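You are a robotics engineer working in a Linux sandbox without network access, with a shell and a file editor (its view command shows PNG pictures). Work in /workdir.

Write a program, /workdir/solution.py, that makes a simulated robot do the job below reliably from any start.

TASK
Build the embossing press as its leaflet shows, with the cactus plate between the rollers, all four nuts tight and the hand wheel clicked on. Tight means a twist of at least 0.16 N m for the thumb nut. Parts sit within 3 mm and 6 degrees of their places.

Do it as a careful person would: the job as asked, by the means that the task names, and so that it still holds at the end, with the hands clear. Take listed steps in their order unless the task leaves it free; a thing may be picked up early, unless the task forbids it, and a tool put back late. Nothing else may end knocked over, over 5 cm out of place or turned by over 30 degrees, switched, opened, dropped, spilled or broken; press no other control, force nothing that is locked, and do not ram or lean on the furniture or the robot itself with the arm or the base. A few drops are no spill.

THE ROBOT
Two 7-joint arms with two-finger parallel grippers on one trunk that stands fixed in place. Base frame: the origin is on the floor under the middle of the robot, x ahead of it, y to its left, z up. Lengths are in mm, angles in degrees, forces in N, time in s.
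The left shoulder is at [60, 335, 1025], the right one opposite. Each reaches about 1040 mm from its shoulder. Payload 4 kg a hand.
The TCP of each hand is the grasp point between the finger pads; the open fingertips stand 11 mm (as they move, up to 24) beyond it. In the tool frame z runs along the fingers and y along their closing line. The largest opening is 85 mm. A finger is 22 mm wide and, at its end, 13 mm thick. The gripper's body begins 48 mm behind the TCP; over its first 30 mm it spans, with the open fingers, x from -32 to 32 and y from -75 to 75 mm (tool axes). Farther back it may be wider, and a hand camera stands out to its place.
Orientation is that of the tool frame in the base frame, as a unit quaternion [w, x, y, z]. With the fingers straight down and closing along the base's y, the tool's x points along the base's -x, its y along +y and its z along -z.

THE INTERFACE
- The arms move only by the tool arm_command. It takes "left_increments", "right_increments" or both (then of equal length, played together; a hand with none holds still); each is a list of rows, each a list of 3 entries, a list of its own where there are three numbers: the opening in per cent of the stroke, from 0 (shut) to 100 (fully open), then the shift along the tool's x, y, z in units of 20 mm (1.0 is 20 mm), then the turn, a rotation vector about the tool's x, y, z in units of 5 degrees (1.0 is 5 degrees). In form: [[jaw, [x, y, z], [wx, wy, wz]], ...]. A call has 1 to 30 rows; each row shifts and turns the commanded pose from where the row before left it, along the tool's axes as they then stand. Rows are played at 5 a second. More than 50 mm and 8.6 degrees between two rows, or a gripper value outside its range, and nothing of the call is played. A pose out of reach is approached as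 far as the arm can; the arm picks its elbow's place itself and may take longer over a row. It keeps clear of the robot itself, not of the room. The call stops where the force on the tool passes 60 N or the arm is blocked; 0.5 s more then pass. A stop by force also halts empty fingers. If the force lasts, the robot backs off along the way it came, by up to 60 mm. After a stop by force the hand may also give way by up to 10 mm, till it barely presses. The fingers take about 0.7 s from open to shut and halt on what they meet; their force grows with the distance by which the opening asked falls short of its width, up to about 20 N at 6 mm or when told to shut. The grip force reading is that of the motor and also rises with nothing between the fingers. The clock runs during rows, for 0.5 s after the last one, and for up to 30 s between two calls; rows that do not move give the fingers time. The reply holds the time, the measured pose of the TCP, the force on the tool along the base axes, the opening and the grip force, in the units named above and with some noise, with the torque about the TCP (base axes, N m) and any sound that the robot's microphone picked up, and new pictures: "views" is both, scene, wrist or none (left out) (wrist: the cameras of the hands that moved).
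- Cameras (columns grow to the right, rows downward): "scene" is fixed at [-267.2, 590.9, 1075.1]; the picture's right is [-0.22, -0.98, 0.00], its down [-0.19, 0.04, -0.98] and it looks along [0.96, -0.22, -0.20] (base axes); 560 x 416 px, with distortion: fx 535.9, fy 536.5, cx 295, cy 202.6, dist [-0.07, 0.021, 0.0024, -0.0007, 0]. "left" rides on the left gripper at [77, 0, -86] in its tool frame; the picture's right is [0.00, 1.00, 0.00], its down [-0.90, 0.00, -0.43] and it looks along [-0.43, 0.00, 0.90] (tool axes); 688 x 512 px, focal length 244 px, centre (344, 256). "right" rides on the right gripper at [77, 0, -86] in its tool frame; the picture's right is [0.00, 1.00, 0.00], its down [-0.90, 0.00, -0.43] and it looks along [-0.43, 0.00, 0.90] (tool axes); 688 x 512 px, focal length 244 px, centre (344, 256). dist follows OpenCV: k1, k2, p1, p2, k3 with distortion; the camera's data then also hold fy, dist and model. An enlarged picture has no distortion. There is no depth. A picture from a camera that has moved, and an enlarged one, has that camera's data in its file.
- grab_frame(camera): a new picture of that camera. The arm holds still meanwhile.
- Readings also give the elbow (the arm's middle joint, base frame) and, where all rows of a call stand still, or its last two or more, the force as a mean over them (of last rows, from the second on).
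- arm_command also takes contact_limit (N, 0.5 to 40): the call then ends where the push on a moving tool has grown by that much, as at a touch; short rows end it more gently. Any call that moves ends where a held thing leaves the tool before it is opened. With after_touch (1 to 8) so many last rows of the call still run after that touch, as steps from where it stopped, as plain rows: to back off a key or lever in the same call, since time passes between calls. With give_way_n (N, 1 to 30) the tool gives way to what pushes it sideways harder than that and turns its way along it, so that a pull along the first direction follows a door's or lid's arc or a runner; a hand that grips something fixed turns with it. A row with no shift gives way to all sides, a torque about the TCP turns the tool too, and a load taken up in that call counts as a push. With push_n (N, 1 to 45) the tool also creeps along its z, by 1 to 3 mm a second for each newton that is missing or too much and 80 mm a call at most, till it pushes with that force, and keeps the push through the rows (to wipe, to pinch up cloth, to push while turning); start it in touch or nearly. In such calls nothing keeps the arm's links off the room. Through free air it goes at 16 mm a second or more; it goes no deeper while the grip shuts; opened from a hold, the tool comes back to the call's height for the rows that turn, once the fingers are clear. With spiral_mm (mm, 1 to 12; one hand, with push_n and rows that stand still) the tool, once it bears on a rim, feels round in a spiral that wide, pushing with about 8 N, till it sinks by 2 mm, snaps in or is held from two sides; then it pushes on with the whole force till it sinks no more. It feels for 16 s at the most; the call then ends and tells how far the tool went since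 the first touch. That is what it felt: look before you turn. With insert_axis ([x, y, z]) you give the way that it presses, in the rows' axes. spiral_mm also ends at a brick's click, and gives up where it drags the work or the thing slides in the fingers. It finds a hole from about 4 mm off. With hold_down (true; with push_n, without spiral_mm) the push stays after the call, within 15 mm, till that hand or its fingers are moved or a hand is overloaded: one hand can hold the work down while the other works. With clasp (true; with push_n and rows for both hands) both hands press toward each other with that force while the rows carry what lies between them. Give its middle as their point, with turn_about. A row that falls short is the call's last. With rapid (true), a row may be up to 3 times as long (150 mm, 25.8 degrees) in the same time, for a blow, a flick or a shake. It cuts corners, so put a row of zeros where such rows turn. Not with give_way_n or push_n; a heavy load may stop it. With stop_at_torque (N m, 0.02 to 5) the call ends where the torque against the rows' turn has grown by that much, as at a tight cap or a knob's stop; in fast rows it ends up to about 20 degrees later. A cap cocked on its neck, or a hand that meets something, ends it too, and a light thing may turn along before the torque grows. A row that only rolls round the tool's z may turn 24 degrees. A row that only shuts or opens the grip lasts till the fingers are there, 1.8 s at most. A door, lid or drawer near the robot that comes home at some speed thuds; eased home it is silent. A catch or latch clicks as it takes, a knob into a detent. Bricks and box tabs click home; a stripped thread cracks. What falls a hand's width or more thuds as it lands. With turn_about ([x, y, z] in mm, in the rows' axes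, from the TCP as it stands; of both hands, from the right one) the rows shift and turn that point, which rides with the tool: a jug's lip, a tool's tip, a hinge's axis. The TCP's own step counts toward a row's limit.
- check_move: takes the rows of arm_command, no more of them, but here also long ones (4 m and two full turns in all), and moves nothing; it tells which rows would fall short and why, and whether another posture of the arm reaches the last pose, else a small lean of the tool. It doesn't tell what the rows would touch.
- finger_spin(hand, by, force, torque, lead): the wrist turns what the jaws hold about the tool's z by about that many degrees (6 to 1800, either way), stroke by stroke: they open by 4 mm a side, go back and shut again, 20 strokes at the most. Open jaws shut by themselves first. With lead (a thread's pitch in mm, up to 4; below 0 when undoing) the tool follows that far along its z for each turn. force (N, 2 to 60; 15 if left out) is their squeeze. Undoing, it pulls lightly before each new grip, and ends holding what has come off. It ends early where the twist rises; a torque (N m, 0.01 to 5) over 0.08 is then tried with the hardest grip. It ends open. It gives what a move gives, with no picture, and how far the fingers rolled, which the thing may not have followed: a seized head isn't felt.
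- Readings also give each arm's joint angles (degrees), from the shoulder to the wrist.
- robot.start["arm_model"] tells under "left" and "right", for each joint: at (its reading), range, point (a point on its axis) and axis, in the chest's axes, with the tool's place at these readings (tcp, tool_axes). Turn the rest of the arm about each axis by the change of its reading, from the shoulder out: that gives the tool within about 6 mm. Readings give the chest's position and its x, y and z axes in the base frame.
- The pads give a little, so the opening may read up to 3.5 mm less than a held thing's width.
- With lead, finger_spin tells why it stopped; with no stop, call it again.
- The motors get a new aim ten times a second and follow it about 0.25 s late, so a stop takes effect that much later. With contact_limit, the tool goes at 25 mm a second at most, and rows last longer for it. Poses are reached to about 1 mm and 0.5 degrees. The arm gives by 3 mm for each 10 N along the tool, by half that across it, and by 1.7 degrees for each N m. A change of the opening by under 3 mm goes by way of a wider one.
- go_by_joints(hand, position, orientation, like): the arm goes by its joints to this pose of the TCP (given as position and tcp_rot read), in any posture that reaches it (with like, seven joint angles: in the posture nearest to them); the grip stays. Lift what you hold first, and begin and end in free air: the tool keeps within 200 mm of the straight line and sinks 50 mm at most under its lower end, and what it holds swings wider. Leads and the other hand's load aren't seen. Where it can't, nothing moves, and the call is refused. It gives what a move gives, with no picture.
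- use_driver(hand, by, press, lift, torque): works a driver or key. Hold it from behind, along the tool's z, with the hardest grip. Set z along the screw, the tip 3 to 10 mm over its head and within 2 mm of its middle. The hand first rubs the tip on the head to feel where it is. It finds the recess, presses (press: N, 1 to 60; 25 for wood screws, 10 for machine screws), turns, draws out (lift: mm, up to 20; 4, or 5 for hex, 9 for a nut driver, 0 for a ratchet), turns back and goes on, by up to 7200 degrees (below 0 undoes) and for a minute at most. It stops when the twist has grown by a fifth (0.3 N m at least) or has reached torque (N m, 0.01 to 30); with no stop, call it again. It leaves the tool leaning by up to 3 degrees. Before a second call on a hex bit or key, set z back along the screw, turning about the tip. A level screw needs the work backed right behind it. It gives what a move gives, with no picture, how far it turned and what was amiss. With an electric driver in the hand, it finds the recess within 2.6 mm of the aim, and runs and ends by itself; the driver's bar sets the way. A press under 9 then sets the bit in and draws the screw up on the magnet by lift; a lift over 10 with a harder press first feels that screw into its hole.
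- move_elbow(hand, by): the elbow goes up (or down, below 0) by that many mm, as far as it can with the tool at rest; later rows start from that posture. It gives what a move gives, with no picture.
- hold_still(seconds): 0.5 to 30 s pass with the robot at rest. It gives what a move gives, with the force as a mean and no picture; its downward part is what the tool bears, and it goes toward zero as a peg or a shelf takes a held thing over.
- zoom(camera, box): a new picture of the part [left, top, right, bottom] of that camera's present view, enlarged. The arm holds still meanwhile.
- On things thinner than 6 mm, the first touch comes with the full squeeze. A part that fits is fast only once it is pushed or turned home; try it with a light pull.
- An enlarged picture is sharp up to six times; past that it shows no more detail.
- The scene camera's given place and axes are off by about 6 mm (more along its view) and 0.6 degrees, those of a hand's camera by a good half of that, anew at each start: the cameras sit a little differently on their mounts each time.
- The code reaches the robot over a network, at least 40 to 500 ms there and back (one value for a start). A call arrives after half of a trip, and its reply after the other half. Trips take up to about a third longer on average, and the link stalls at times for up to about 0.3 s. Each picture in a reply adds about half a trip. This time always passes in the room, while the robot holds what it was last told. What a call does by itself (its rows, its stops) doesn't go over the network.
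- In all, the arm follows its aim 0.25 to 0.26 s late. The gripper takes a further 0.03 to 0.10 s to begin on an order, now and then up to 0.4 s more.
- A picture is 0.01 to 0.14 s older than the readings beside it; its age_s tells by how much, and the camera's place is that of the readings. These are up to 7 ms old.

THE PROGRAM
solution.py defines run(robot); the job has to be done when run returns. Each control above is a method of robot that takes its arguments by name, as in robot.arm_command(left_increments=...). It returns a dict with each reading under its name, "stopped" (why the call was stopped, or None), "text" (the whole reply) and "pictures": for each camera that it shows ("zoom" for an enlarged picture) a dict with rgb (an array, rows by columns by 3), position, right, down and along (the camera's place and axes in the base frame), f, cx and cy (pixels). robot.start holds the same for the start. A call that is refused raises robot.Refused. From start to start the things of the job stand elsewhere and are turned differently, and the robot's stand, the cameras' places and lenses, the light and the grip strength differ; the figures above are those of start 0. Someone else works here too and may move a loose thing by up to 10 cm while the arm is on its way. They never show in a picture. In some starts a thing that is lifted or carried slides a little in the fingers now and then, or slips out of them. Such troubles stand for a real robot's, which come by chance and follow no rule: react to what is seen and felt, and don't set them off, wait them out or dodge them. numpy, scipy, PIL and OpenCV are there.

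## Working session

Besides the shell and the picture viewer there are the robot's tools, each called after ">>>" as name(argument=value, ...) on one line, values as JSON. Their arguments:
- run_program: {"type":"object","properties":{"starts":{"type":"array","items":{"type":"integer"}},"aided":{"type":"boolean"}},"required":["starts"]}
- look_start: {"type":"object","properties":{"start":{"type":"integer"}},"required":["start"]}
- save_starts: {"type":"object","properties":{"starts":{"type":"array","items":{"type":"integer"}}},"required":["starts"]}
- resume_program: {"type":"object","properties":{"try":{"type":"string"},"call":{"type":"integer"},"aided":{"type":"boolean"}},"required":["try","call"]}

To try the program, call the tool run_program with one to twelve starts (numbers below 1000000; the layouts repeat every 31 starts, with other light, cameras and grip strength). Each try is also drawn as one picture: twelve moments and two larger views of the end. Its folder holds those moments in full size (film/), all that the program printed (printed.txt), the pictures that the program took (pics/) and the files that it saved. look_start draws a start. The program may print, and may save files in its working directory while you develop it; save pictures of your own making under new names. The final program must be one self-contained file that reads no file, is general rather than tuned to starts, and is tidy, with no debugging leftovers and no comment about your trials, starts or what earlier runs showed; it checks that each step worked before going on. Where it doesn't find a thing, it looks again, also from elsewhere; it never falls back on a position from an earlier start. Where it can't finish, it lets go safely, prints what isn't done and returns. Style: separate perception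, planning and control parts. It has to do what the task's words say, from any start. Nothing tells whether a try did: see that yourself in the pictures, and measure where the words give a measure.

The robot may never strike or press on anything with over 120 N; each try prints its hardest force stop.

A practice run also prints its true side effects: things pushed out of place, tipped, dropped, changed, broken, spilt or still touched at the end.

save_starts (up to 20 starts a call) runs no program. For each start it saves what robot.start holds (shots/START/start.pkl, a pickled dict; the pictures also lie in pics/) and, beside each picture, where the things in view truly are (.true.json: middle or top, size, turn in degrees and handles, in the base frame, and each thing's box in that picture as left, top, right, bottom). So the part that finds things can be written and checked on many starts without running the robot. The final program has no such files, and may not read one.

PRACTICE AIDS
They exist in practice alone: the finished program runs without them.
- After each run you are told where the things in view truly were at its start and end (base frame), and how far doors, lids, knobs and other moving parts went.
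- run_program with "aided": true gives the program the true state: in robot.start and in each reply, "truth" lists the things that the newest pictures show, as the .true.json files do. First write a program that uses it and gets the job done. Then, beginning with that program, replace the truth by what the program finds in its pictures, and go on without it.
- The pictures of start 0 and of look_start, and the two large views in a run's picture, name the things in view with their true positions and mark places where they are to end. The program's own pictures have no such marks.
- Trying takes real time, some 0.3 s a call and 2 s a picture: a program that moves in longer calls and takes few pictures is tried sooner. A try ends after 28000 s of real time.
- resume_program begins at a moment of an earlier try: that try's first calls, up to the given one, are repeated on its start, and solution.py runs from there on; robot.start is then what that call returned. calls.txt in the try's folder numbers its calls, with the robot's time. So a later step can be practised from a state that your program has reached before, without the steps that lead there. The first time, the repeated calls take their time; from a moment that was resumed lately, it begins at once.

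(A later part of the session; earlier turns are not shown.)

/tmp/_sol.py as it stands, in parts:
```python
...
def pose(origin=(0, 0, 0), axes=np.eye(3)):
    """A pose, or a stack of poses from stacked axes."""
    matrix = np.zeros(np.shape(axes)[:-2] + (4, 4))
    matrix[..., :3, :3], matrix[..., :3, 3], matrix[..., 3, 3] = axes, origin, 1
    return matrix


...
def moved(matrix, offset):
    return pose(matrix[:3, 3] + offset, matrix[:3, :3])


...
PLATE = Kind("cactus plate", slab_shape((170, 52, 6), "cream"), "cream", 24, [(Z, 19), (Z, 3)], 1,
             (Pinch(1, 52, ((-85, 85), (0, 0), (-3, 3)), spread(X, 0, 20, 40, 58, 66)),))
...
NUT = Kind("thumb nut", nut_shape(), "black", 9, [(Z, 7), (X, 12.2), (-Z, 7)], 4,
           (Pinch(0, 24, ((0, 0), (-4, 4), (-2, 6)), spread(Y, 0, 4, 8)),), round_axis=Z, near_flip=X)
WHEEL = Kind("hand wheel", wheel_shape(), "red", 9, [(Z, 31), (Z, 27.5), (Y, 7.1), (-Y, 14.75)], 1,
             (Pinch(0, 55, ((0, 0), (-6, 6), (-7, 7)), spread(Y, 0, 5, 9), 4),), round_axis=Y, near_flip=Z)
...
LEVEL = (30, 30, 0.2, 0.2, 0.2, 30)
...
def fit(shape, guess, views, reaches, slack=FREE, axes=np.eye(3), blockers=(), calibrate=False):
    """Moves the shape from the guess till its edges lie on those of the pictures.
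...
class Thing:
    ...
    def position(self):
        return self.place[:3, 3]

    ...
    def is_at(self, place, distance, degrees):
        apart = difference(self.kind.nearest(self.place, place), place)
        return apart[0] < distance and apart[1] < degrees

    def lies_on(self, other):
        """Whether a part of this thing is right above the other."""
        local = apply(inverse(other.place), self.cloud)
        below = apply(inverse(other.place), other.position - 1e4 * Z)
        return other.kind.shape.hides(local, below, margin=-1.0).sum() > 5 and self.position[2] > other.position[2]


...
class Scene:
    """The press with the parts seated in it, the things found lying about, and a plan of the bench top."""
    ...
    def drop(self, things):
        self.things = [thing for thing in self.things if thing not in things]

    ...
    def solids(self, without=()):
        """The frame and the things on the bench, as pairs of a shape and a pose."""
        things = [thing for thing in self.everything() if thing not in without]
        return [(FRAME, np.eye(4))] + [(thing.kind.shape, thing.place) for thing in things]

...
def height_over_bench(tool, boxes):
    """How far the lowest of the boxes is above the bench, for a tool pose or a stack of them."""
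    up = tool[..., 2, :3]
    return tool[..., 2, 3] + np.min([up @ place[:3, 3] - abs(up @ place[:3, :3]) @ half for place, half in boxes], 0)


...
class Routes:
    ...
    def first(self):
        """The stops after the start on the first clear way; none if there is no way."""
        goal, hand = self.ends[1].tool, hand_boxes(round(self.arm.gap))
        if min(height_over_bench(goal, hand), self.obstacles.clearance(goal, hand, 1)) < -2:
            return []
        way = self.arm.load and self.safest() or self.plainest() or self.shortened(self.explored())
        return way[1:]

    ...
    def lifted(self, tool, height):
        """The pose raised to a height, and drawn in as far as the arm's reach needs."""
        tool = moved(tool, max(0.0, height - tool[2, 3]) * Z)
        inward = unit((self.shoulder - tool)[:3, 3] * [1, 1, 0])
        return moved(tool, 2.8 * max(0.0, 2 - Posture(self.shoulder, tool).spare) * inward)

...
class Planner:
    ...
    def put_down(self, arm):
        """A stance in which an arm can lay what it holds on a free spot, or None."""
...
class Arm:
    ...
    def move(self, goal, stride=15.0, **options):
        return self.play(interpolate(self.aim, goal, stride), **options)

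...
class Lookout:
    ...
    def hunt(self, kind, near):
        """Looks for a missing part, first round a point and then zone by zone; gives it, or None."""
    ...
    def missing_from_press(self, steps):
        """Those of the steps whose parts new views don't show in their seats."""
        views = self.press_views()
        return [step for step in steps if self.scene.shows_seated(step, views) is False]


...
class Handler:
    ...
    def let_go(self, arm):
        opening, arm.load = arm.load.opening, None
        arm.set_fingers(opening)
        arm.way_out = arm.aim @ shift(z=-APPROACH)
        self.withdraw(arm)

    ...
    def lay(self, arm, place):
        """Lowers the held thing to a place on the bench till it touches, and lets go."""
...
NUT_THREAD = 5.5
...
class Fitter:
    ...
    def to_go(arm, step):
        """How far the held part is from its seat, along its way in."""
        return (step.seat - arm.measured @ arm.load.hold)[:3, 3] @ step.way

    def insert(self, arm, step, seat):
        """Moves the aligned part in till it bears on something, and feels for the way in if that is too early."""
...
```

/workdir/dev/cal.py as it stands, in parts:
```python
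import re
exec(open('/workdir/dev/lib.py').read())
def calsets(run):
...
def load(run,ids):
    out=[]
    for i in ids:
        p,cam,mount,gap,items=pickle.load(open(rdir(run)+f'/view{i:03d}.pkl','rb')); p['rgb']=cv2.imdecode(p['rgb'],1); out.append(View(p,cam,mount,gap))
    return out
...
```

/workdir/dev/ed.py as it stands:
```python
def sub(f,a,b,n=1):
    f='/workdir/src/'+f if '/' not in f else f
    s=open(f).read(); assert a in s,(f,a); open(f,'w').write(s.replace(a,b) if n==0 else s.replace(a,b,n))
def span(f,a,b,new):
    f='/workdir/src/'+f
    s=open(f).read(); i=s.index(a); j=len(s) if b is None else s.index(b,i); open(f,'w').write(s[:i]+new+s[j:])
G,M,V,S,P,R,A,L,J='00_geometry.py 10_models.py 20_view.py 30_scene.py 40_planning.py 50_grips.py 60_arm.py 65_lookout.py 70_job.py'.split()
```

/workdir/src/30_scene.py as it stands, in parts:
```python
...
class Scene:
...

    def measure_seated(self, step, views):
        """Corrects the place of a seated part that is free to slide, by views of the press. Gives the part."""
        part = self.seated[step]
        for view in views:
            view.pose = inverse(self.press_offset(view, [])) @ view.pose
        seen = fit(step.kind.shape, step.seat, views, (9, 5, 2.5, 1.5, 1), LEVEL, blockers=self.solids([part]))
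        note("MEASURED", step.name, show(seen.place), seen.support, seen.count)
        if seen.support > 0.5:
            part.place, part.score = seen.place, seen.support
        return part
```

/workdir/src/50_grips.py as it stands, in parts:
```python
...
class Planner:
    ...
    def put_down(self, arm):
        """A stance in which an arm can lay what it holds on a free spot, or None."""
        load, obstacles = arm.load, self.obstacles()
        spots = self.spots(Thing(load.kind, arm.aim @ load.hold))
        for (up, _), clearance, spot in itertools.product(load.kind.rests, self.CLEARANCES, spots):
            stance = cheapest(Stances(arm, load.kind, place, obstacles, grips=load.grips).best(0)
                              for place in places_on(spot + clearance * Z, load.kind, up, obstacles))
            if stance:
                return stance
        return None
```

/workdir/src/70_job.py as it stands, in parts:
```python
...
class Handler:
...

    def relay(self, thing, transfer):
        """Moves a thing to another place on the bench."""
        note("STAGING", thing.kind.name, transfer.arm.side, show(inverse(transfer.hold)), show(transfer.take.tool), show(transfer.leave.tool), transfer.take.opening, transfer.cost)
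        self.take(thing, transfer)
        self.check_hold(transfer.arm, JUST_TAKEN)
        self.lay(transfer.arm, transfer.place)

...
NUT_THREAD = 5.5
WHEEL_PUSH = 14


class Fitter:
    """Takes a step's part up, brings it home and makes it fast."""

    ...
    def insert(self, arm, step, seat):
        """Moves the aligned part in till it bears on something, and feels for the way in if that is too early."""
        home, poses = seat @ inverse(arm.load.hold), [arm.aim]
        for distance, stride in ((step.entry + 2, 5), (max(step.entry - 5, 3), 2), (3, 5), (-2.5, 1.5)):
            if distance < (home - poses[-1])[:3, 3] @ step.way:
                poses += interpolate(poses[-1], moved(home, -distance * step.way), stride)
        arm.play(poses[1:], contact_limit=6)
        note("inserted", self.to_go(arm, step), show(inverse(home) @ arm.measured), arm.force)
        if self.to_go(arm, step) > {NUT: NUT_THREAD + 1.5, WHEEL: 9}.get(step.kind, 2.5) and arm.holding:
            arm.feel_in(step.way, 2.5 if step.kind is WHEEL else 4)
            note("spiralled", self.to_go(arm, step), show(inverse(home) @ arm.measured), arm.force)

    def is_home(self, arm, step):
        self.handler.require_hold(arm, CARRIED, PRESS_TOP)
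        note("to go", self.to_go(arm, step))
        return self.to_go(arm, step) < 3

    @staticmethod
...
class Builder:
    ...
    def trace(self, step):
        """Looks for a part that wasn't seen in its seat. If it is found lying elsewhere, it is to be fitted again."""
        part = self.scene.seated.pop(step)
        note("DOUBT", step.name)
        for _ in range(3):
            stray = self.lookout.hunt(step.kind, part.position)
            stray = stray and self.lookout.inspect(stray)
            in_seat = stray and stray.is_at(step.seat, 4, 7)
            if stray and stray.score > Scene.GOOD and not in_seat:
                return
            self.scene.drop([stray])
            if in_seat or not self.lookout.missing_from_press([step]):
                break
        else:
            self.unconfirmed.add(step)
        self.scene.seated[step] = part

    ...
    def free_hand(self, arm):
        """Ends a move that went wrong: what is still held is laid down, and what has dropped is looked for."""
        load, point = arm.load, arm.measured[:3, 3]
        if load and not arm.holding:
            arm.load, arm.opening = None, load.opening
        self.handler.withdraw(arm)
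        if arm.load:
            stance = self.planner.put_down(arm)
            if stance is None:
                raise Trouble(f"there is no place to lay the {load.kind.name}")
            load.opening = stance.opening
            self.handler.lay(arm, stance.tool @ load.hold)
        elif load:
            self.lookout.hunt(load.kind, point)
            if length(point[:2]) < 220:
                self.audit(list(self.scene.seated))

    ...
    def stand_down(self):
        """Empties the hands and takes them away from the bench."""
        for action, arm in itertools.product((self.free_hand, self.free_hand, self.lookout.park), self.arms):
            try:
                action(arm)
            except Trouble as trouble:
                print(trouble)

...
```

```bash
cd /workdir && cat > /tmp/e.py <<'E'
import sys; sys.path.insert(0,'/workdir/dev')
from ed import *
sub(J,'''WHEEL_PUSH = 14
''','''WHEEL_PUSH = 14
# How far short of its seat a part may stop when it has found its way in. The nut stops on its thread
# and the wheel at its catch; with the plate, the fingertips meet the feed table first.
SHORTFALLS = collections.defaultdict(lambda: 2.5, {NUT: NUT_THREAD + 1.5, WHEEL: 9.0, PLATE: 5.5})
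''')
sub(J,'''> {NUT: NUT_THREAD + 1.5, WHEEL: 9}.get(step.kind, 2.5) and arm.holding''','''> SHORTFALLS[step.kind] and arm.holding''')
sub(J,'''        return self.to_go(arm, step) < 3
''','''        return self.to_go(arm, step) < (SHORTFALLS[PLATE] if step.kind is PLATE else 3)
''')
sub(J,'''    def relay(self, thing, transfer):''','''    def set_down(self, arm):
        """Lowers what is still held straight down till something touches, and lets go."""
        if arm.load:
            arm.move(moved(arm.aim, -height_over_bench(arm.aim, arm.boxes) * Z), 3, contact_limit=3)
            self.let_go(arm)

    def relay(self, thing, transfer):''')
span(J,'''        if arm.load:
            stance = self.planner.put_down(arm)''','''            self.lookout.hunt(load.kind, point)''','''        stance = arm.load and self.planner.put_down(arm)
        if stance:
            load.opening = stance.opening
            self.handler.lay(arm, stance.tool @ load.hold)
        elif load:
            self.handler.set_down(arm)
''')
sub(J,'''        for action, arm in itertools.product((self.free_hand, self.free_hand, self.lookout.park), self.arms):
''','''        actions = (self.free_hand, self.free_hand, self.handler.set_down, self.lookout.park)
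        for action, arm in itertools.product(actions, self.arms):
''')
sub(J,'''            in_seat = stray and stray.is_at(step.seat, 4, 7)
            if stray and stray.score > Scene.GOOD and not in_seat:
                return
            self.scene.drop([stray])
            if in_seat or not self.lookout.missing_from_press([step]):
''','''            in_seat = stray and (stray.is_at(step.seat, 4, 7) or self.scene.is_built_in(stray, step))
            if stray and stray.score > Scene.GOOD and not in_seat:
                return
            self.scene.drop([stray])
            if in_seat and step.kind is PLATE:
                part.place = pose(stray.position)
            if in_seat or not self.lookout.missing_from_press([step]):
''')
sub(S,'''    def measure_seated(self, step, views):''','''    def is_built_in(self, thing, step):
        """Whether a thing lies at the height of a step's seat and under seated parts, so that it can't be lifted."""
        return abs(thing.position[2] - step.seat[2, 3]) < 3 and any(part.lies_on(thing) for part in self.seated.values())

    def measure_seated(self, step, views):''')
sub(S,'''fit(step.kind.shape, step.seat, views, (9, 5, 2.5, 1.5, 1), LEVEL, blockers=self.solids([part]))''','''fit(step.kind.shape, guess, views, (9, 5, 2.5, 1.5, 1), LEVEL, blockers=self.solids([part]))''')
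sub(S,'''        part = self.seated[step]
        for view in views:''','''        part = self.seated[step]
        guess = moved(step.seat, (part.position - step.seat[:3, 3]) * [1, 1, 0])
        for view in views:''')
sub(R,'''itertools.product(load.kind.rests, self.CLEARANCES, spots):''','''itertools.product(load.kind.rests, (*self.CLEARANCES, 15, 22), spots):''')
E
python3 /tmp/e.py && awk 'length>120 && !/note\(/{print FILENAME": "FNR}' src/*; grep -n -B14 "PRINT front cap bar: the fingers didn't close" runs/030_start{183,203,206}/log.txt | grep -v "zoom\|route" | cut -c6-230
```

```text
src/30_scene.py: 519
030_start183/log.txt-791-hover [-321.9 61.7 5.6 -83.8 -0.5 -0.0] 0.9324567637001896 123 (2.233425474347873, 0.7938066952884593)
030_start183/log.txt-792-#365 arm_command {'left_increments': 3} t=737.7 r0.6 c175 [721.8, 162.4, 807.8] F[0.0, 0.5, -0.5] T[0.01, 0.01, 0.02] gap 68.5 j7 8.7 j6 96.7 
030_start183/log.txt-793-#366 arm_command {'left_increments': 11, 'contact_limit': 6} t=740.5 r1.1 c175 [717.1, 163.9, 765.3] F[-0.3, -0.4, 0.1] T[-0.01, 0.0, 0.0] gap 68.5 j7 8.8 j6 88.2 
030_start183/log.txt-794-#367 arm_command {'left_increments': 2} t=741.5 r0.5 c175 [716.6, 162.4, 767.4] F[-0.5, -0.2, 0.9] T[0.03, -0.02, -0.01] gap 61.3 j7 8.9 j6 88.2 
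030_start183/log.txt-795-#368 arm_command {'left_increments': 2} t=742.5 r0.5 c175 [715.2, 162.3, 769.2] F[-0.2, -0.2, -0.1] T[0.03, 0.02, -0.01] gap 55.1 j7 8.8 j6 88.6 
030_start183/log.txt-796-#369 arm_command {'left_increments': 2} t=743.5 r0.5 c175 [716.5, 163.5, 770.7] F[-0.4, -0.2, -0.3] T[0.02, -0.05, 0.0] gap 48.2 j7 8.9 j6 89.0 
030_start183/log.txt-797-#370 arm_command {'left_increments': 2} t=745.0 r0.7 c175 [717.1, 163.6, 771.1] F[0.4, 0.2, 0.9] T[-0.03, 0.0, 0.0] gap 42.2 j7 9.0 j6 89.4 
030_start183/log.txt-798-#371 arm_command {'left_increments': 2} t=746.2 r0.6 c175 [717.1, 163.4, 771.3] F[0.3, -0.3, -0.5] T[0.0, 0.0, 0.04] gap 35.7 j7 9.0 j6 89.4 
030_start183/log.txt-799-#372 arm_command {'left_increments': 2} t=747.5 r0.5 c175 [718.0, 162.8, 772.0] F[-0.6, -0.1, -0.5] T[0.03, 0.02, 0.01] gap 29.0 j7 9.0 j6 89.5 
030_start183/log.txt-800-#373 arm_command {'left_increments': 2} t=748.7 r0.5 c175 [718.0, 162.8, 771.9] F[-0.5, 0.4, 0.9] T[-0.01, -0.01, 0.0] gap 22.7 j7 9.0 j6 89.5 
030_start183/log.txt-801-#374 arm_command {'left_increments': 2} t=749.9 r0.7 c175 [718.1, 162.4, 773.7] F[0.8, 0.3, 1.5] T[0.0, -0.03, -0.03] gap 16.3 j7 8.9 j6 89.5 
030_start183/log.txt-802-#375 arm_command {'left_increments': 2} t=751.5 r0.9 c175 [716.1, 162.0, 774.6] F[0.5, 0.4, 3.3] T[-0.05, -0.01, 0.03] gap 5.7 j7 8.8 j6 89.2 
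030_start183/log.txt-803-#376 arm_command {'left_increments': 2} t=752.9 r0.6 c175 [717.0, 163.4, 773.8] F[-0.6, -0.1, -0.3] T[0.01, 0.01, 0.0] gap 68.1 j7 9.0 j6 90.6 
030_start183/log.txt:804:PRINT front cap bar: the fingers didn't close on the cap bar

030_start203/log.txt-870-hover [-398.8 124.8 5.0 -28.4 -0.1 0.4] 0.940948987933386 123 (1.3603722567199068, 0.32759115482455536)
030_start203/log.txt-871-#380 arm_command {'left_increments': 3} t=783.7 r0.6 c191 [773.1, 310.2, 806.1] F[-1.1, -0.5, -0.3] T[-0.02, -0.01, -0.03] gap 68.3 j7 -36.5 j6 66.4 
030_start203/log.txt-872-#381 arm_command {'left_increments': 11, 'contact_limit': 6} t=786.5 r1.2 c191 [776.7, 312.6, 764.5] F[0.1, -0.3, 0.2] T[0.0, 0.02, 0.02] gap 68.3 j7 -36.5 j6 63.2 
030_start203/log.txt-873-#382 arm_command {'left_increments': 2} t=787.5 r0.5 c191 [778.2, 312.9, 767.4] F[-0.6, 0.5, 0.1] T[0.02, 0.04, 0.01] gap 61.4 j7 -36.4 j6 63.4 
030_start203/log.txt-874-#383 arm_command {'left_increments': 2} t=788.5 r0.5 c191 [775.7, 313.0, 769.1] F[-0.2, 0.2, -0.3] T[0.03, 0.01, 0.0] gap 55.1 j7 -36.4 j6 63.4 
030_start203/log.txt-875-#384 arm_command {'left_increments': 2} t=789.5 r0.6 c191 [776.2, 314.5, 770.1] F[-0.3, -0.2, 0.3] T[-0.01, -0.02, 0.0] gap 48.4 j7 -36.4 j6 63.5 
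030_start203/log.txt-876-#385 arm_command {'left_increments': 2} t=790.4 r0.4 c191 [777.7, 314.2, 771.3] F[-0.3, -0.2, -1.6] T[0.02, -0.03, -0.03] gap 42.6 j7 -36.4 j6 63.6 
030_start203/log.txt-877-#386 arm_command {'left_increments': 2} t=791.6 r0.6 c191 [776.3, 312.5, 772.1] F[0.5, -0.9, -0.6] T[0.02, -0.02, 0.04] gap 35.1 j7 -36.5 j6 63.5 
030_start203/log.txt-878-#387 arm_command {'left_increments': 2} t=792.6 r0.5 c191 [776.4, 312.7, 772.5] F[-0.1, -0.4, 1.1] T[-0.04, 0.01, -0.02] gap 29.2 j7 -36.5 j6 63.6 
030_start203/log.txt-879-#388 arm_command {'left_increments': 2} t=793.9 r0.5 c191 [776.0, 313.6, 773.3] F[-0.2, 0.2, 0.3] T[0.01, 0.01, 0.02] gap 22.4 j7 -36.4 j6 63.7 
030_start203/log.txt-880-#389 arm_command {'left_increments': 2} t=794.9 r0.6 c191 [777.3, 314.1, 773.6] F[0.3, -0.3, 1.7] T[0.0, -0.02, 0.01] gap 16.3 j7 -36.4 j6 63.7 
030_start203/log.txt-881-#390 arm_command {'left_increments': 2} t=796.6 r0.9 c191 [775.1, 312.1, 775.0] F[-0.3, 0.6, 4.2] T[-0.01, 0.01, -0.01] gap 6.1 j7 -36.5 j6 63.5 
030_start203/log.txt-882-#391 arm_command {'left_increments': 2} t=798.2 r0.8 c191 [775.2, 312.5, 774.1] F[0.4, 0.7, -0.6] T[0.01, 0.0, 0.0] gap 67.9 j7 -36.3 j6 63.0 
030_start203/log.txt:883:PRINT front cap bar: the fingers didn't close on the cap bar

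030_start203/log.txt-903-#402 go_by_joints {'hand': 'left'} t=833.4 r5.1 c209 [707.7, 200.1, 896.9] F[-0.4, 0.5, 0.4] T[0.02, 0.0, 0.04] gap 84.7 j7 -108.9 j6 47.9 
030_start203/log.txt-904-#403 go_by_joints {'hand': 'left'} t=835.1 r0.9 c209 [592.0, 158.9, 898.8] F[-0.1, -1.0, -0.2] T[-0.02, 0.02, 0.0] gap 84.7 j7 -124.4 j6 41.3 
030_start203/log.txt-905-#404 go_by_joints {'hand': 'left'} t=838.1 r1.2 c209 [701.1, 234.5, 896.9] F[-0.5, -0.6, -0.7] T[0.0, -0.01, -0.02] gap 84.7 j7 -80.7 j6 60.7 
030_start203/log.txt-906-#405 go_by_joints {'hand': 'left'} t=841.0 r1.4 c209 [771.5, 317.4, 899.2] F[0.4, 0.3, 0.1] T[-0.02, 0.0, -0.02] gap 84.7 j7 -38.3 j6 80.3 
030_start203/log.txt-907-#406 go_by_joints {'hand': 'left'} t=842.4 r0.8 c209 [770.8, 317.8, 813.7] F[0.5, 0.5, -0.4] T[0.04, 0.0, -0.02] gap 84.7 j7 -36.4 j6 69.4 
030_start203/log.txt-909-hover [-389.8 125.6 5.0 -49.9 -0.2 0.4] 0.9610668516988929 123 (1.4662371154898035, 0.03111026118463247)
030_start203/log.txt-910-#408 arm_command {'left_increments': 3} t=843.9 r0.6 c209 [772.5, 314.9, 804.4] F[0.4, -0.7, 0.1] T[0.0, 0.02, -0.02] gap 27.6 j7 -36.5 j6 68.2 
030_start203/log.txt-911-#409 arm_command {'left_increments': 9, 'contact_limit': 6} t=846.3 r1.2 c209 [776.3, 311.0, 771.4] F[-1.0, 0.0, 0.4] T[-0.03, -0.02, -0.02] gap 27.6 j7 -36.4 j6 65.6 
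030_start203/log.txt-912-#410 arm_command {'left_increments': 2} t=847.4 r0.6 c209 [775.5, 311.0, 772.2] F[0.4, -0.5, -0.5] T[0.03, -0.02, 0.01] gap 21.5 j7 -36.5 j6 65.7 
030_start203/log.txt-913-#411 arm_command {'left_increments': 2} t=848.6 r0.6 c209 [775.4, 311.0, 772.1] F[-0.9, 0.3, -0.7] T[0.01, -0.01, -0.01] gap 15.4 j7 -36.5 j6 65.7 
030_start203/log.txt-914-#412 arm_command {'left_increments': 2} t=849.8 r0.7 c209 [776.0, 313.2, 772.7] F[0.5, -0.2, 2.2] T[0.02, -0.03, -0.01] gap 5.7 j7 -36.5 j6 65.7 
030_start203/log.txt-915-#413 arm_command {'left_increments': 2} t=851.0 r0.7 c209 [774.8, 312.3, 771.4] F[-0.1, 0.3, -0.1] T[-0.02, 0.04, 0.01] gap 27.7 j7 -36.4 j6 65.4 
030_start203/log.txt:916:PRINT front cap bar: the fingers didn't close on the cap bar

030_start206/log.txt-656-   review cap bar [-318.3 297.9 7.0 -158.2 -0.7 -11.6] 0.88 0.77 [0.61 0.67]
030_start206/log.txt-657-inspected [-318.3 297.9 7.0 -158.2 -0.7 -11.6] 0.7742650081948794
030_start206/log.txt-658-STAGING cap bar left [7.9 0.0 -26.2 0.0 37.5 0.0] [-308.6 298.5 32.6 28.1 -35.9 -165.6] [-160.9 -65.2 31.2 120.0 -37.5 180.0] 36.0 159.1976854698749
030_start206/log.txt-660-#321 go_by_joints {'hand': 'left'} t=699.2 r3.3 c130 [913.0, 225.3, 804.9] F[0.6, -0.3, -0.9] T[0.02, 0.02, 0.0] gap 85.3 j7 75.4 j6 45.3 
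030_start206/log.txt-662-hover [-318.9 297.1 6.3 -158.1 -0.7 -11.6] 0.8810291540568018 88 (1.20263040667853, 0.04132120530555242)
030_start206/log.txt-663-#323 arm_command {'left_increments': 3} t=701.5 r0.7 c130 [916.7, 222.2, 798.8] F[-0.3, 0.3, 0.5] T[-0.04, -0.04, 0.01] gap 35.4 j7 75.1 j6 45.4 
030_start206/log.txt-664-#324 arm_command {'left_increments': 9, 'contact_limit': 6} t=704.1 r1.0 c130 [932.7, 207.7, 771.6] F[-1.0, -0.4, -0.6] T[-0.02, 0.03, -0.02] gap 35.4 j7 71.5 j6 48.7 
030_start206/log.txt-665-#325 arm_command {'left_increments': 2} t=705.5 r0.5 c131 [932.6, 208.1, 772.0] F[0.8, -0.1, -0.2] T[0.0, -0.03, 0.02] gap 28.9 j7 71.5 j6 48.7 
030_start206/log.txt-666-#326 arm_command {'left_increments': 2} t=706.9 r0.6 c131 [933.5, 208.4, 772.3] F[-0.2, 0.5, 0.3] T[0.01, 0.0, 0.02] gap 22.6 j7 71.5 j6 48.8 
030_start206/log.txt-667-#327 arm_command {'left_increments': 2} t=708.3 r0.8 c131 [932.6, 209.7, 772.6] F[-0.2, 0.6, 0.6] T[0.0, -0.06, 0.0] gap 16.2 j7 71.7 j6 48.7 
030_start206/log.txt-668-#328 arm_command {'left_increments': 2} t=709.8 r0.8 c131 [932.3, 210.3, 775.1] F[0.7, 0.1, 0.7] T[-0.02, -0.02, -0.02] gap 6.6 j7 71.6 j6 48.9 stopped in row 2 (left hand): the held thing left the to
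030_start206/log.txt-669-#329 arm_command {'left_increments': 2} t=711.4 r0.7 c131 [932.3, 210.3, 775.0] F[0.7, -0.4, 0.0] T[-0.03, 0.0, -0.03] gap 35.3 j7 71.6 j6 48.8 
030_start206/log.txt:670:PRINT front cap bar: the fingers didn't close on the cap bar
```

```bash
cd /workdir && grep -n "^STEP\|^STAGING\|^TRANSFER\|^inspected\|PRINT\|DRAG" runs/030_start203/log.txt | sed -n '/STEP front cap/,/STEP thumb nut 1/p' | cut -c1-220; echo; grep -n "^STEP\|^STAGING\|^TRANSFER\|^inspected\|PRINT\|DRAG" runs/030_start183/log.txt | sed -n '/STEP front cap/,/STEP thumb nut 1/p' | cut -c1-220; echo;  grep -n "^STEP\|^STAGING\|^TRANSFER\|^inspected\|PRINT\|DRAG" runs/030_start194/log.txt | sed -n '/STEP thumb nut 2/,/STEP thumb nut 3/p' | cut -c1-220; echo;  grep -n "^STEP\|^STAGING\|^TRANSFER\|^inspected\|PRINT\|DRAG" runs/030_start189/log.txt | sed -n '/STEP left feed/,/STEP cactus/p' | cut -c1-220; cat dev/v.py
```

```text
853:STEP front cap bar 370
864:inspected [-400.1 124.6 5.1 -28.7 0.1 0.2] 0.9052878202013516
865:STAGING cap bar left [24.3 0.0 -27.8 0.0 7.5 0.0] [-412.9 145.3 32.9 121.4 -7.6 179.8] [256.7 -36.0 34.3 -64.8 -5.7 -139.8] 68.0 121.20007678431224
883:PRINT front cap bar: the fingers didn't close on the cap bar
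884:STEP front cap bar 391
900:inspected [-391.3 125.5 5.2 -49.9 -0.2 0.4] 0.9030170128535082
901:STAGING cap bar left [28.0 0.0 -27.1 0.0 0.0 0.0] [-412.4 144.5 31.9 130.1 0.2 171.6] [230.9 9.5 33.7 120.0 0.0 140.0] 28.0 124.96038958100429
916:PRINT front cap bar: the fingers didn't close on the cap bar
917:STEP front cap bar 413
930:inspected [-384.7 130.1 5.0 -53.7 0.1 0.0] 0.924763382555269
931:STAGING cap bar left [16.7 0.0 -24.9 0.0 7.5 0.0] [-391.9 145.6 29.7 125.3 -7.5 -172.0] [179.5 -73.5 37.0 -64.8 -5.7 -139.8] 28.0 118.74590527479553
954:STEP front cap bar 437
966:inspected [186.9 -49.4 5.1 -60.1 0.1 -179.8] 0.9350623689043347
967:TRANSFER right [28.0 0.0 -24.1 0.0 0.0 0.0] [172.9 -25.2 29.2 119.9 -0.1 179.8] [-28.0 -40.0 104.1 180.0 0.0 180.0] [ 0.  0. 30.] 32 32 24.2108930409378
999:STEP thumb nut 1 464

758:STEP front cap bar 346
768:inspected [-323.2 63.6 5.2 -84.1 0.2 -0.2] 0.9428286918597463
769:STAGING cap bar left [-23.7 0.0 -27.8 180.0 -7.5 0.0] [-313.5 85.0 33.1 65.9 7.3 -179.8] [173.6 -6.7 34.3 145.2 5.7 139.8] 68.0 144.51877949809608
804:PRINT front cap bar: the fingers didn't close on the cap bar
805:STEP front cap bar 376
823:inspected [-322.3 61.9 5.1 -105.5 0.1 -0.1] 0.941790165522708
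824:STAGING cap bar left [-23.5 0.0 -26.8 180.0 -7.5 0.0] [-312.4 83.5 31.6 75.6 7.4 -171.8] [174.0 -6.2 38.5 145.2 5.7 139.8] 28.0 144.60282843729084
854:STEP front cap bar 409
866:inspected [202.9 1.9 5.1 -33.7 -0.2 -180.0] 0.960698705753818
867:TRANSFER right [28.0 0.0 -24.1 0.0 0.0 0.0] [179.6 17.5 29.1 146.3 0.2 180.0] [-28.0 -40.0 104.1 180.0 0.0 180.0] [ 0.  0. 30.] 32 32 25.10671132149602
901:STEP thumb nut 1 438

831:STEP thumb nut 2 403
839:inspected [-308.8 137.1 7.0 -177.5 -0.0 0.1] 0.8307619716202603
840:TRANSFER right [0.0 0.0 22.7 90.0 0.0 180.0] [-308.8 137.2 29.7 152.5 0.0 -179.9] [29.0 40.0 114.7 105.0 0.0 -180.0] [ 0.  0. 30.] 40 40 0.8781820344094005
857:PRINT thumb nut 2: the right arm was stopped on its way
858:STEP thumb nut 2 419
929:inspected [-28.6 98.6 7.4 179.9 -0.1 0.0] 0.8259359803758825
930:PRINT thumb nut 2: the thumb nut can't be taken hold of
931:STEP thumb nut 2 432
941:inspected [-277.8 193.0 7.0 -179.8 0.1 0.0] 0.8425798985695002
942:TRANSFER right [0.0 0.0 22.7 90.0 0.0 180.0] [-277.8 193.0 29.7 135.2 0.1 180.0] [29.0 40.0 114.7 105.0 0.0 -180.0] [ 0.  0. 30.] 40 40 0.5598618151623671
982:STEP thumb nut 3 465

391:STEP left feed table 171
404:inspected [-272.9 232.9 10.9 -97.2 -7.6 5.6] 0.8774718618366909
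405:STAGING feed table left [0.0 -0.0 -11.1 -90.0 0.0 0.0] [-273.8 234.5 21.8 173.5 5.6 -172.4] [149.0 -75.0 14.1 -0.0 0.0 180.0] 85.4 27.506866542510203
412:PRINT left feed table: the feed table is no longer where it was
413:STEP left feed table 180
426:inspected [-269.2 294.4 3.2 -106.0 -0.2 0.1] 0.8904117873937774
427:STAGING feed table left [-26.8 0.0 -21.5 180.0 -7.5 0.0] [-283.0 271.5 24.9 -121.0 7.3 -179.9] [172.2 -61.6 24.5 30.0 7.5 180.0] 82.0 76.397109628768
445:PRINT left feed table: the fingers didn't close on the feed table
446:STEP left feed table 200
457:inspected [-274.2 303.8 3.1 -118.0 -0.2 0.0] 0.8038936548774451
458:TRANSFER left [-26.6 0.0 -19.5 180.0 -7.5 0.0] [-286.6 280.4 22.8 -118.0 7.3 -180.0] [-84.6 0.0 65.5 -180.0 7.5 -180.0] [ 0.  0. 30.] 70 70 62.53613289949564
495:STEP cactus plate 232
import sys; sys.path.insert(0,'/workdir/dev')
from lib import *
V=views(sys.argv[1]); ids=[i for i in V if any(int(a.split('-')[0])<=i<=int(a.split('-')[-1]) for a in sys.argv[2].split(','))]
ov='-n' not in sys.argv; n=len(ids); cols=1 if n==1 else 2 if n in(2,4) else 3 if n<=9 else 4 if n<=12 else 6
sheet([(i,draw(V[i],[(FRAME,np.eye(4))]+[(k.shape,p) for k,p in V[i].items] if ov else [],hand=ov,r=14)) for i in ids],cols=cols,s={1:1.4,2:1.15,3:.85,4:.66,6:.45}[cols],gain=False); print(ids)
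```

```bash
cd /workdir && grep -n "^STEP\|^STAGING\|^TRANSFER\|^inspected\|PRINT\|DRAG\|dragged" runs/030_start194/log.txt | sed -n '/STEP thumb nut 3/,$p' | cut -c1-220; cat dev/stress.py; cat dev/drops.py | head -50
```

```text
982:STEP thumb nut 3 465
994:inspected [-238.0 257.8 7.0 179.8 0.0 0.1] 0.8465956337483765
995:STAGING thumb nut right [0.0 15.9 20.5 90.0 30.0 180.0] [-249.3 246.7 27.6 -135.2 30.0 -179.9] [-290.1 19.7 27.5 60.0 30.0 180.0] 40 50.30049284927528
1018:STEP thumb nut 3 490
1032:inspected [-298.0 5.6 7.0 -179.5 -0.1 -0.1] 0.7107445773202667
1033:TRANSFER right [0.0 0.0 22.7 90.0 0.0 180.0] [-297.9 5.6 29.7 105.5 -0.1 -180.0] [-29.0 -40.0 114.7 120.0 0.0 180.0] [ 0.  0. 30.] 40 40 1.3154578321724786
1070:STEP thumb nut 4 520
1081:inspected [-28.1 96.5 11.3 178.7 -0.2 -0.4] 0.5361755572091307
1082:TRANSFER right [0.0 0.0 25.7 90.0 0.0 180.0] [-28.0 96.3 37.0 118.7 -0.5 180.0] [29.0 -40.0 117.7 105.0 0.0 -180.0] [ 0.  0. 30.] 40 40 18.55766768271204
1120:STEP hand wheel 551
1129:inspected [286.9 156.3 31.1 16.9 0.0 0.0] 0.816644360874842
1130:TRANSFER right [0.0 -7.2 -16.4 90.0 7.5 0.0] [289.0 149.5 47.5 106.9 -7.5 -180.0] [-11.6 -77.9 48.1 95.3 -5.3 134.8] [ 0.  0. 30.] 71 71 45.12860405373361
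1255:PRINT The press is built.
import zlib as _zl
class _S: rng=None; budget=0; p=0.35; bars=True
_carry=Handler.carry
def _dev_carry(self,arm,goal):
    if arm.load and _S.budget>0 and _S.rng.random()<_S.p:
        stops=Routes(arm,goal,self.lookout.obstacles()).first()
        if stops:
            way=[arm.aim,*stops]; L=np.array([difference(a,b)[0]+difference(a,b)[1] for a,b in itertools.pairwise(way)])
            k=_S.rng.choice(len(L),p=L/L.sum()); _S.budget-=1
            for stop in stops[:k]: arm.go_by_joints(stop)
            j0,j1=arm.joints.copy(),Posture(arm.shoulder,stops[k]).joints
            e0=arm.aim[:3,3]-links(arm.shoulder,j0)[2][:3,3]
            at=lambda s: moved(links(arm.shoulder,j0+s*(j1-j0))[2],e0*(1-s))
            d=min(0.2,22/max(1,difference(way[k],way[k+1])[0]),6/max(1,difference(way[k],way[k+1])[1])); s=_S.rng.uniform(0,1-4*d)
            if s*L[k]>8: arm.go_by_joints(at(s))
            poses=[at(s+i*d) for i in range(1,5)]; w=arm.load.width
            steps=[inverse(a)@b for a,b in itertools.pairwise([arm.aim,*poses])]
            rows=[[o,(t[:3,3]/20).tolist(),(rotation_vector(t)/5).tolist()] for t,o in zip(steps,[0,0]+[min(100,100*(w+12)/FULL_GAP)]*2)]
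            try: arm.arrive(arm.robot.arm_command(**{arm.side+'_increments':rows}),poses[-1])
            except arm.robot.Refused as e: note('DEV refused',e); return _carry(self,arm,goal)
            note('DEVDROP',arm.load.kind.name,show(poses[2]@arm.load.hold)); arm.set_fingers(0)
            raise Trouble('dev drop: left the hand')
    return _carry(self,arm,goal)
Handler.carry=_dev_carry
def _bars(b):
    tips=0
    for trial in range(7):
        try:
            for arm in b.arms: b.free_hand(arm)
            bar=b.planner.choose(CAP_BAR); point=bar.position.copy(); bar=b.lookout.inspect(bar)
            if bar is None: b.lookout.hunt(CAP_BAR,point); continue
            note('BAR',show(bar.place),bar.is_on_edge)
            if bar.is_on_edge: tips+=1; b.draw_out(bar); continue
            if tips or trial>4 or b.planner.hindrance(bar): return
            tr=b.planner.staging(bar,next(b.planner.takes(bar)))
            if not tr: return
            arm=tr.arm; opts=[]
            for yaw,roll in itertools.product(range(0,360,30),(66,-66)):
                place=pose(tr.place[:3,3],rotation(yaw*Z))@turn(X,roll)@(np.eye(4) if (tr.leave.tool@tr.hold)[2,2]>0 else turn(X,180)); tool=place@inverse(tr.hold)
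                tool=moved(tool,(3-height_over_bench(tool,hand_boxes(30)))*Z); P=Posture(arm.shoulder,tool)
                if P.spare>4 and arm_room(arm,P.joints)>15 and min(b.lookout.obstacles().clearance(t,hand_boxes(85),10) for t in(tool,tool@shift(z=-42)))>6: opts.append((-P.spare,yaw,roll,tool))
            if not opts: return
            tool=min(opts,key=lambda o:o[:3])[3]
            b.handler.take(bar,tr); b.handler.carry(arm,tool); note('BARDROP',show(tool@tr.hold))
            arm.load.opening=30; arm.load=None; arm.set_fingers(30); arm.move(arm.aim@shift(z=-42),20); arm.set_fingers(85.4)
            b.scene.things.append(Thing(CAP_BAR,pose([*(tool@tr.hold)[:2,3],5],rotation(heading((tool@tr.hold)[:3,0])*Z)),1.0,1.0))
        except Trouble as t: print('dev',t)
def run(robot):
    _S.rng=np.random.default_rng(_zl.crc32(robot.start['pictures']['scene']['rgb'].tobytes()))
    b=Builder(robot); b.lookout.find_press(); b.lookout.survey()
    if _S.bars: _bars(b)
    _S.budget=9
    b.work()
    if not b.open_steps(): b.centre_plate()
    b.stand_down(); b.report()
import sys,re,glob
for d in sorted(glob.glob(f'/workdir/runs/{sys.argv[1]}_*')):
    L=open(d+'/log.txt').read().split('\n'); start=0
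    for i,l in enumerate(L):
        if l.startswith('STEP'): step=l
        if l.startswith(('TRANSFER','STAGING')): start=i
        if l.startswith('PRINT') and re.search("left the hand|come up|stopped on its|didn't close|met something|sit in|go in|come down",l):
            print('==',d[-12:],step,'|',l[6:])
            for k in L[start:i]:
                if k.startswith('#'):
                    m=re.match(r'(#\d+ \w+) .*?t=(\S+).*?(\[\d.*?\]) F(\[.*?\]).* gap (\S+) j7 \S+ j6 \S+ ?(.*)',k)
                    if m and k in L[i-7:i]: print('  ',m[1],m[2],m[3],m[4],m[5],m[6][:60])
                elif k.startswith(('TRANSFER','STAGING','in hand')): print('  ',re.sub(r'-?\d+\.\d{3,}',lambda m:f'{float(m[0]):.2f}',k).replace('-0.0 ','0 ').replace('.0 ',' ').replace('.0]',']')[:170])
```

```bash
cd /workdir && sed -n '1129,1256p' runs/030_start194/log.txt | grep -v "zoom\|seed\|review" | cut -c1-250 | head -60
```

```text
inspected [286.9 156.3 31.1 16.9 0.0 0.0] 0.816644360874842
TRANSFER right [0.0 -7.2 -16.4 90.0 7.5 0.0] [289.0 149.5 47.5 106.9 -7.5 -180.0] [-11.6 -77.9 48.1 95.3 -5.3 134.8] [ 0.  0. 30.] 71 71 45.12860405373361
route [290.5 144.2 89.1 106.9 -7.5 -180.0]
#557 go_by_joints {'hand': 'right'} t=1911.1 r4.2 c270 [312.3, -792.0, 829.0] F[-0.1, 0.6, 0.5] T[-0.03, 0.01, 0.02] gap 85.1 j7 40.4 j6 41.0 
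hover [287.3 156.1 31.7 16.8 -0.0 0.1] 0.8419855440229809 107 (0.7434414407911137, 0.1843441047859328)
#559 arm_command {'right_increments': 3} t=1912.9 r0.6 c270 [311.9, -792.3, 820.7] F[-0.4, 0.5, -0.6] T[-0.03, 0.03, 0.02] gap 71.2 j7 40.5 j6 39.9 
#560 arm_command {'right_increments': 9, 'contact_limit': 6} t=1915.5 r1.1 c270 [316.5, -795.0, 789.3] F[0.5, -0.1, 0.3] T[0.01, 0.03, -0.02] gap 71.2 j7 40.7 j6 35.9 
#561 arm_command {'right_increments': 2} t=1917.0 r0.9 c270 [316.4, -794.9, 789.4] F[-0.2, 0.5, 0.6] T[-0.03, 0.03, 0.01] gap 54.5 j7 40.7 j6 35.9 
#562 arm_command {'right_increments': 2} t=1918.2 r0.8 c270 [316.4, -794.9, 789.4] F[-0.1, 0.0, 0.8] T[-0.05, 0.0, 0.01] gap 54.5 j7 40.7 j6 35.9 
#563 arm_command {'right_increments': 6} t=1920.1 r1.5 c270 [316.6, -795.2, 817.0] F[-0.1, -0.3, -1.0] T[-0.02, 0.05, 0.03] gap 54.5 j7 40.3 j6 39.9 
in hand [-0.1 0.7 -0.2 0.1 0.0 0.0] 0.8159962760494853 88
route [289.3 149.2 135.6 106.8 -7.6 -180.0] [163.5 -92.9 95.2 95.4 -5.3 134.8] [98.5 -92.9 95.2 95.4 -5.3 134.8] [-11.5 -102.6 47.8 95.4 -5.3 134.8]
#565 go_by_joints {'hand': 'right'} t=1924.3 r2.3 c272 [314.3, -794.4, 875.3] F[0.5, 0.8, -0.4] T[-0.02, 0.01, 0.0] gap 54.5 j7 39.4 j6 47.8 
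#566 go_by_joints {'hand': 'right'} t=1928.3 r3.2 c272 [284.0, -596.1, 811.1] F[0.4, -0.3, -0.8] T[0.01, 0.04, 0.01] gap 54.5 j7 -22.0 j6 48.8 
#567 go_by_joints {'hand': 'right'} t=1932.5 r3.1 c272 [232.4, -534.4, 834.9] F[-0.6, -0.4, 0.2] T[-0.01, 0.0, 0.02] gap 54.5 j7 -86.0 j6 49.1 
#568 go_by_joints {'hand': 'right'} t=1934.0 r1.1 c272 [279.4, -488.6, 834.7] F[0.6, -0.1, -0.6] T[0.01, 0.03, -0.05] gap 54.5 j7 -83.7 j6 56.6 
#569 go_by_joints {'hand': 'right'} t=1935.8 r1.4 c272 [347.8, -403.3, 787.5] F[-0.6, -0.5, -0.5] T[0.0, 0.0, -0.03] gap 54.5 j7 -81.5 j6 61.2 
in hand [0.1 0.0 -0.1 0.0 0.0 0.0] 0.8452397753362515 87
press [0.1 0.1 0.1 0.0 0.0 -0.0] 0.8550532174722436 32
#571 arm_command {'right_increments': 1, 'contact_limit': 6} t=1937.3 r0.8 c272 [347.7, -403.4, 787.4] F[-0.5, 0.5, -0.8] T[0.02, -0.04, 0.01] gap 54.5 j7 -81.5 j6 61.2 
#572 arm_command {'right_increments': 12, 'contact_limit': 6} t=1940.5 r3.9 c272 [367.9, -421.4, 788.3] F[-0.5, 2.8, 0.4] T[0.11, 0.08, -0.07] gap 54.5 j7 -78.3 j6 62.3 heard: snap
inserted -1.6550962792486672 [1.8 -0.2 -0.8 0.1 -0.2 -0.1] [-1.64 -2.33  0.4 ]
pushed -1.6550962792486672 snap
   slid [-0.0 0.1 -0.1 0.0 -0.0 0.5] 0.7448277064826704 9 firm 0.7444145134209826 9
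in hand [0.0 0.1 0.1 0.0 -0.0 0.0] 0.7444145134209826 9
to go -1.7655694553665882
#574 arm_command {'right_increments': 2} t=1942.5 r1.4 c272 [367.4, -422.4, 788.8] F[0.4, -0.1, -0.6] T[0.0, -0.04, -0.02] gap 70.9 j7 -78.2 j6 62.2 
#575 arm_command {'right_increments': 6} t=1944.4 r0.7 c272 [385.6, -397.1, 817.8] F[-0.2, 0.1, 0.2] T[0.0, 0.04, -0.03] gap 70.9 j7 -76.1 j6 69.2 
#576 arm_command {'right_increments': 2} t=1945.8 r0.6 c272 [385.5, -397.3, 817.6] F[0.8, 0.6, -0.2] T[0.0, 0.03, -0.02] gap 84.7 j7 -76.1 j6 69.2 
press [1.1 0.1 0.4 -0.0 0.0 0.0] 0.8033616020901634 47
SEAT hand wheel [-0.7 0.3 -0.3 0.1 0.0 -0.0] 1.1800401061607246 50
route [-60.9 -31.0 190.0 27.0 -5.6 180.0]
#578 go_by_joints {'hand': 'right'} t=1948.7 r1.0 c273 [435.1, -418.3, 930.8] F[-0.5, -0.4, -0.1] T[-0.03, -0.02, 0.0] gap 84.7 j7 -101.4 j6 54.7 
route [-61.3 119.9 143.6 -1.2 -10.0 172.8]
#580 go_by_joints {'hand': 'right'} t=1951.9 r1.0 c273 [541.8, -526.5, 883.4] F[-0.1, 0.2, 0.6] T[0.0, -0.02, -0.02] gap 84.7 j7 -119.1 j6 74.9 
route [-55.8 -117.1 126.0 71.4 -41.0 173.3]
#582 go_by_joints {'hand': 'right'} t=1954.7 r0.9 c273 [450.9, -425.4, 864.9] F[0.2, 0.1, 0.1] T[0.01, -0.01, 0.01] gap 84.7 j7 -132.6 j6 61.6 
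#583 go_by_joints {'hand': 'right'} t=1957.0 r0.8 c273 [369.5, -362.4, 865.7] F[-0.3, -0.1, -0.9] T[0.0, 0.0, 0.03] gap 84.7 j7 -147.9 j6 49.6 
press [-0.9 0.1 -0.7 -0.3 -0.1 0.0] 0.7371306424075241 50
press [0.7 -0.8 -0.7 -0.2 0.1 -0.0] 0.8218885965230526 122
press [0.4 1.0 -0.6 0.1 0.1 0.1] 0.7550424481697908 116
SEAT lower back block [0.0 0.0 0.0 0.0 0.0 0.0] 1.0742761885438301 32
press [-0.9 0.1 -0.7 -0.3 -0.1 0.0] 0.7371306424075241 50
press [0.7 -0.8 -0.7 -0.2 0.1 -0.0] 0.8218885965230526 122
press [0.4 1.0 -0.6 0.1 0.1 0.1] 0.7550424481697908 116
SEAT lower front block [0.1 0.1 0.0 -0.7 -0.2 0.5] 1.115098674248562 22
press [-0.9 0.1 -0.7 -0.3 -0.1 0.0] 0.7371306424075241 50
press [0.7 -0.8 -0.7 -0.2 0.1 -0.0] 0.8218885965230526 122
press [0.4 1.0 -0.6 0.1 0.1 0.1] 0.7550424481697908 116
SEAT steel roller [0.2 0.0 -0.1 0.1 -0.0 0.3] 1.0665978309266884 18
press [-0.9 0.1 -0.7 -0.3 -0.1 0.0] 0.7371306424075241 50
press [0.7 -0.8 -0.7 -0.2 0.1 -0.0] 0.8218885965230526 122
press [0.4 1.0 -0.6 0.1 0.1 0.1] 0.7550424481697908 116
SEAT upper back block [-0.3 0.6 0.2 -1.0 0.9 -0.1] 1.132669678869713 54
press [-0.9 0.1 -0.7 -0.3 -0.1 0.0] 0.7371306424075241 50
press [0.7 -0.8 -0.7 -0.2 0.1 -0.0] 0.8218885965230526 122
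press [0.4 1.0 -0.6 0.1 0.1 0.1] 0.7550424481697908 116
SEAT upper front block [0.5 0.4 0.3 -1.5 0.2 -0.4] 1.127530207115982 47
press [-0.9 0.1 -0.7 -0.3 -0.1 0.0] 0.7371306424075241 50
press [0.7 -0.8 -0.7 -0.2 0.1 -0.0] 0.8218885965230526 122
```

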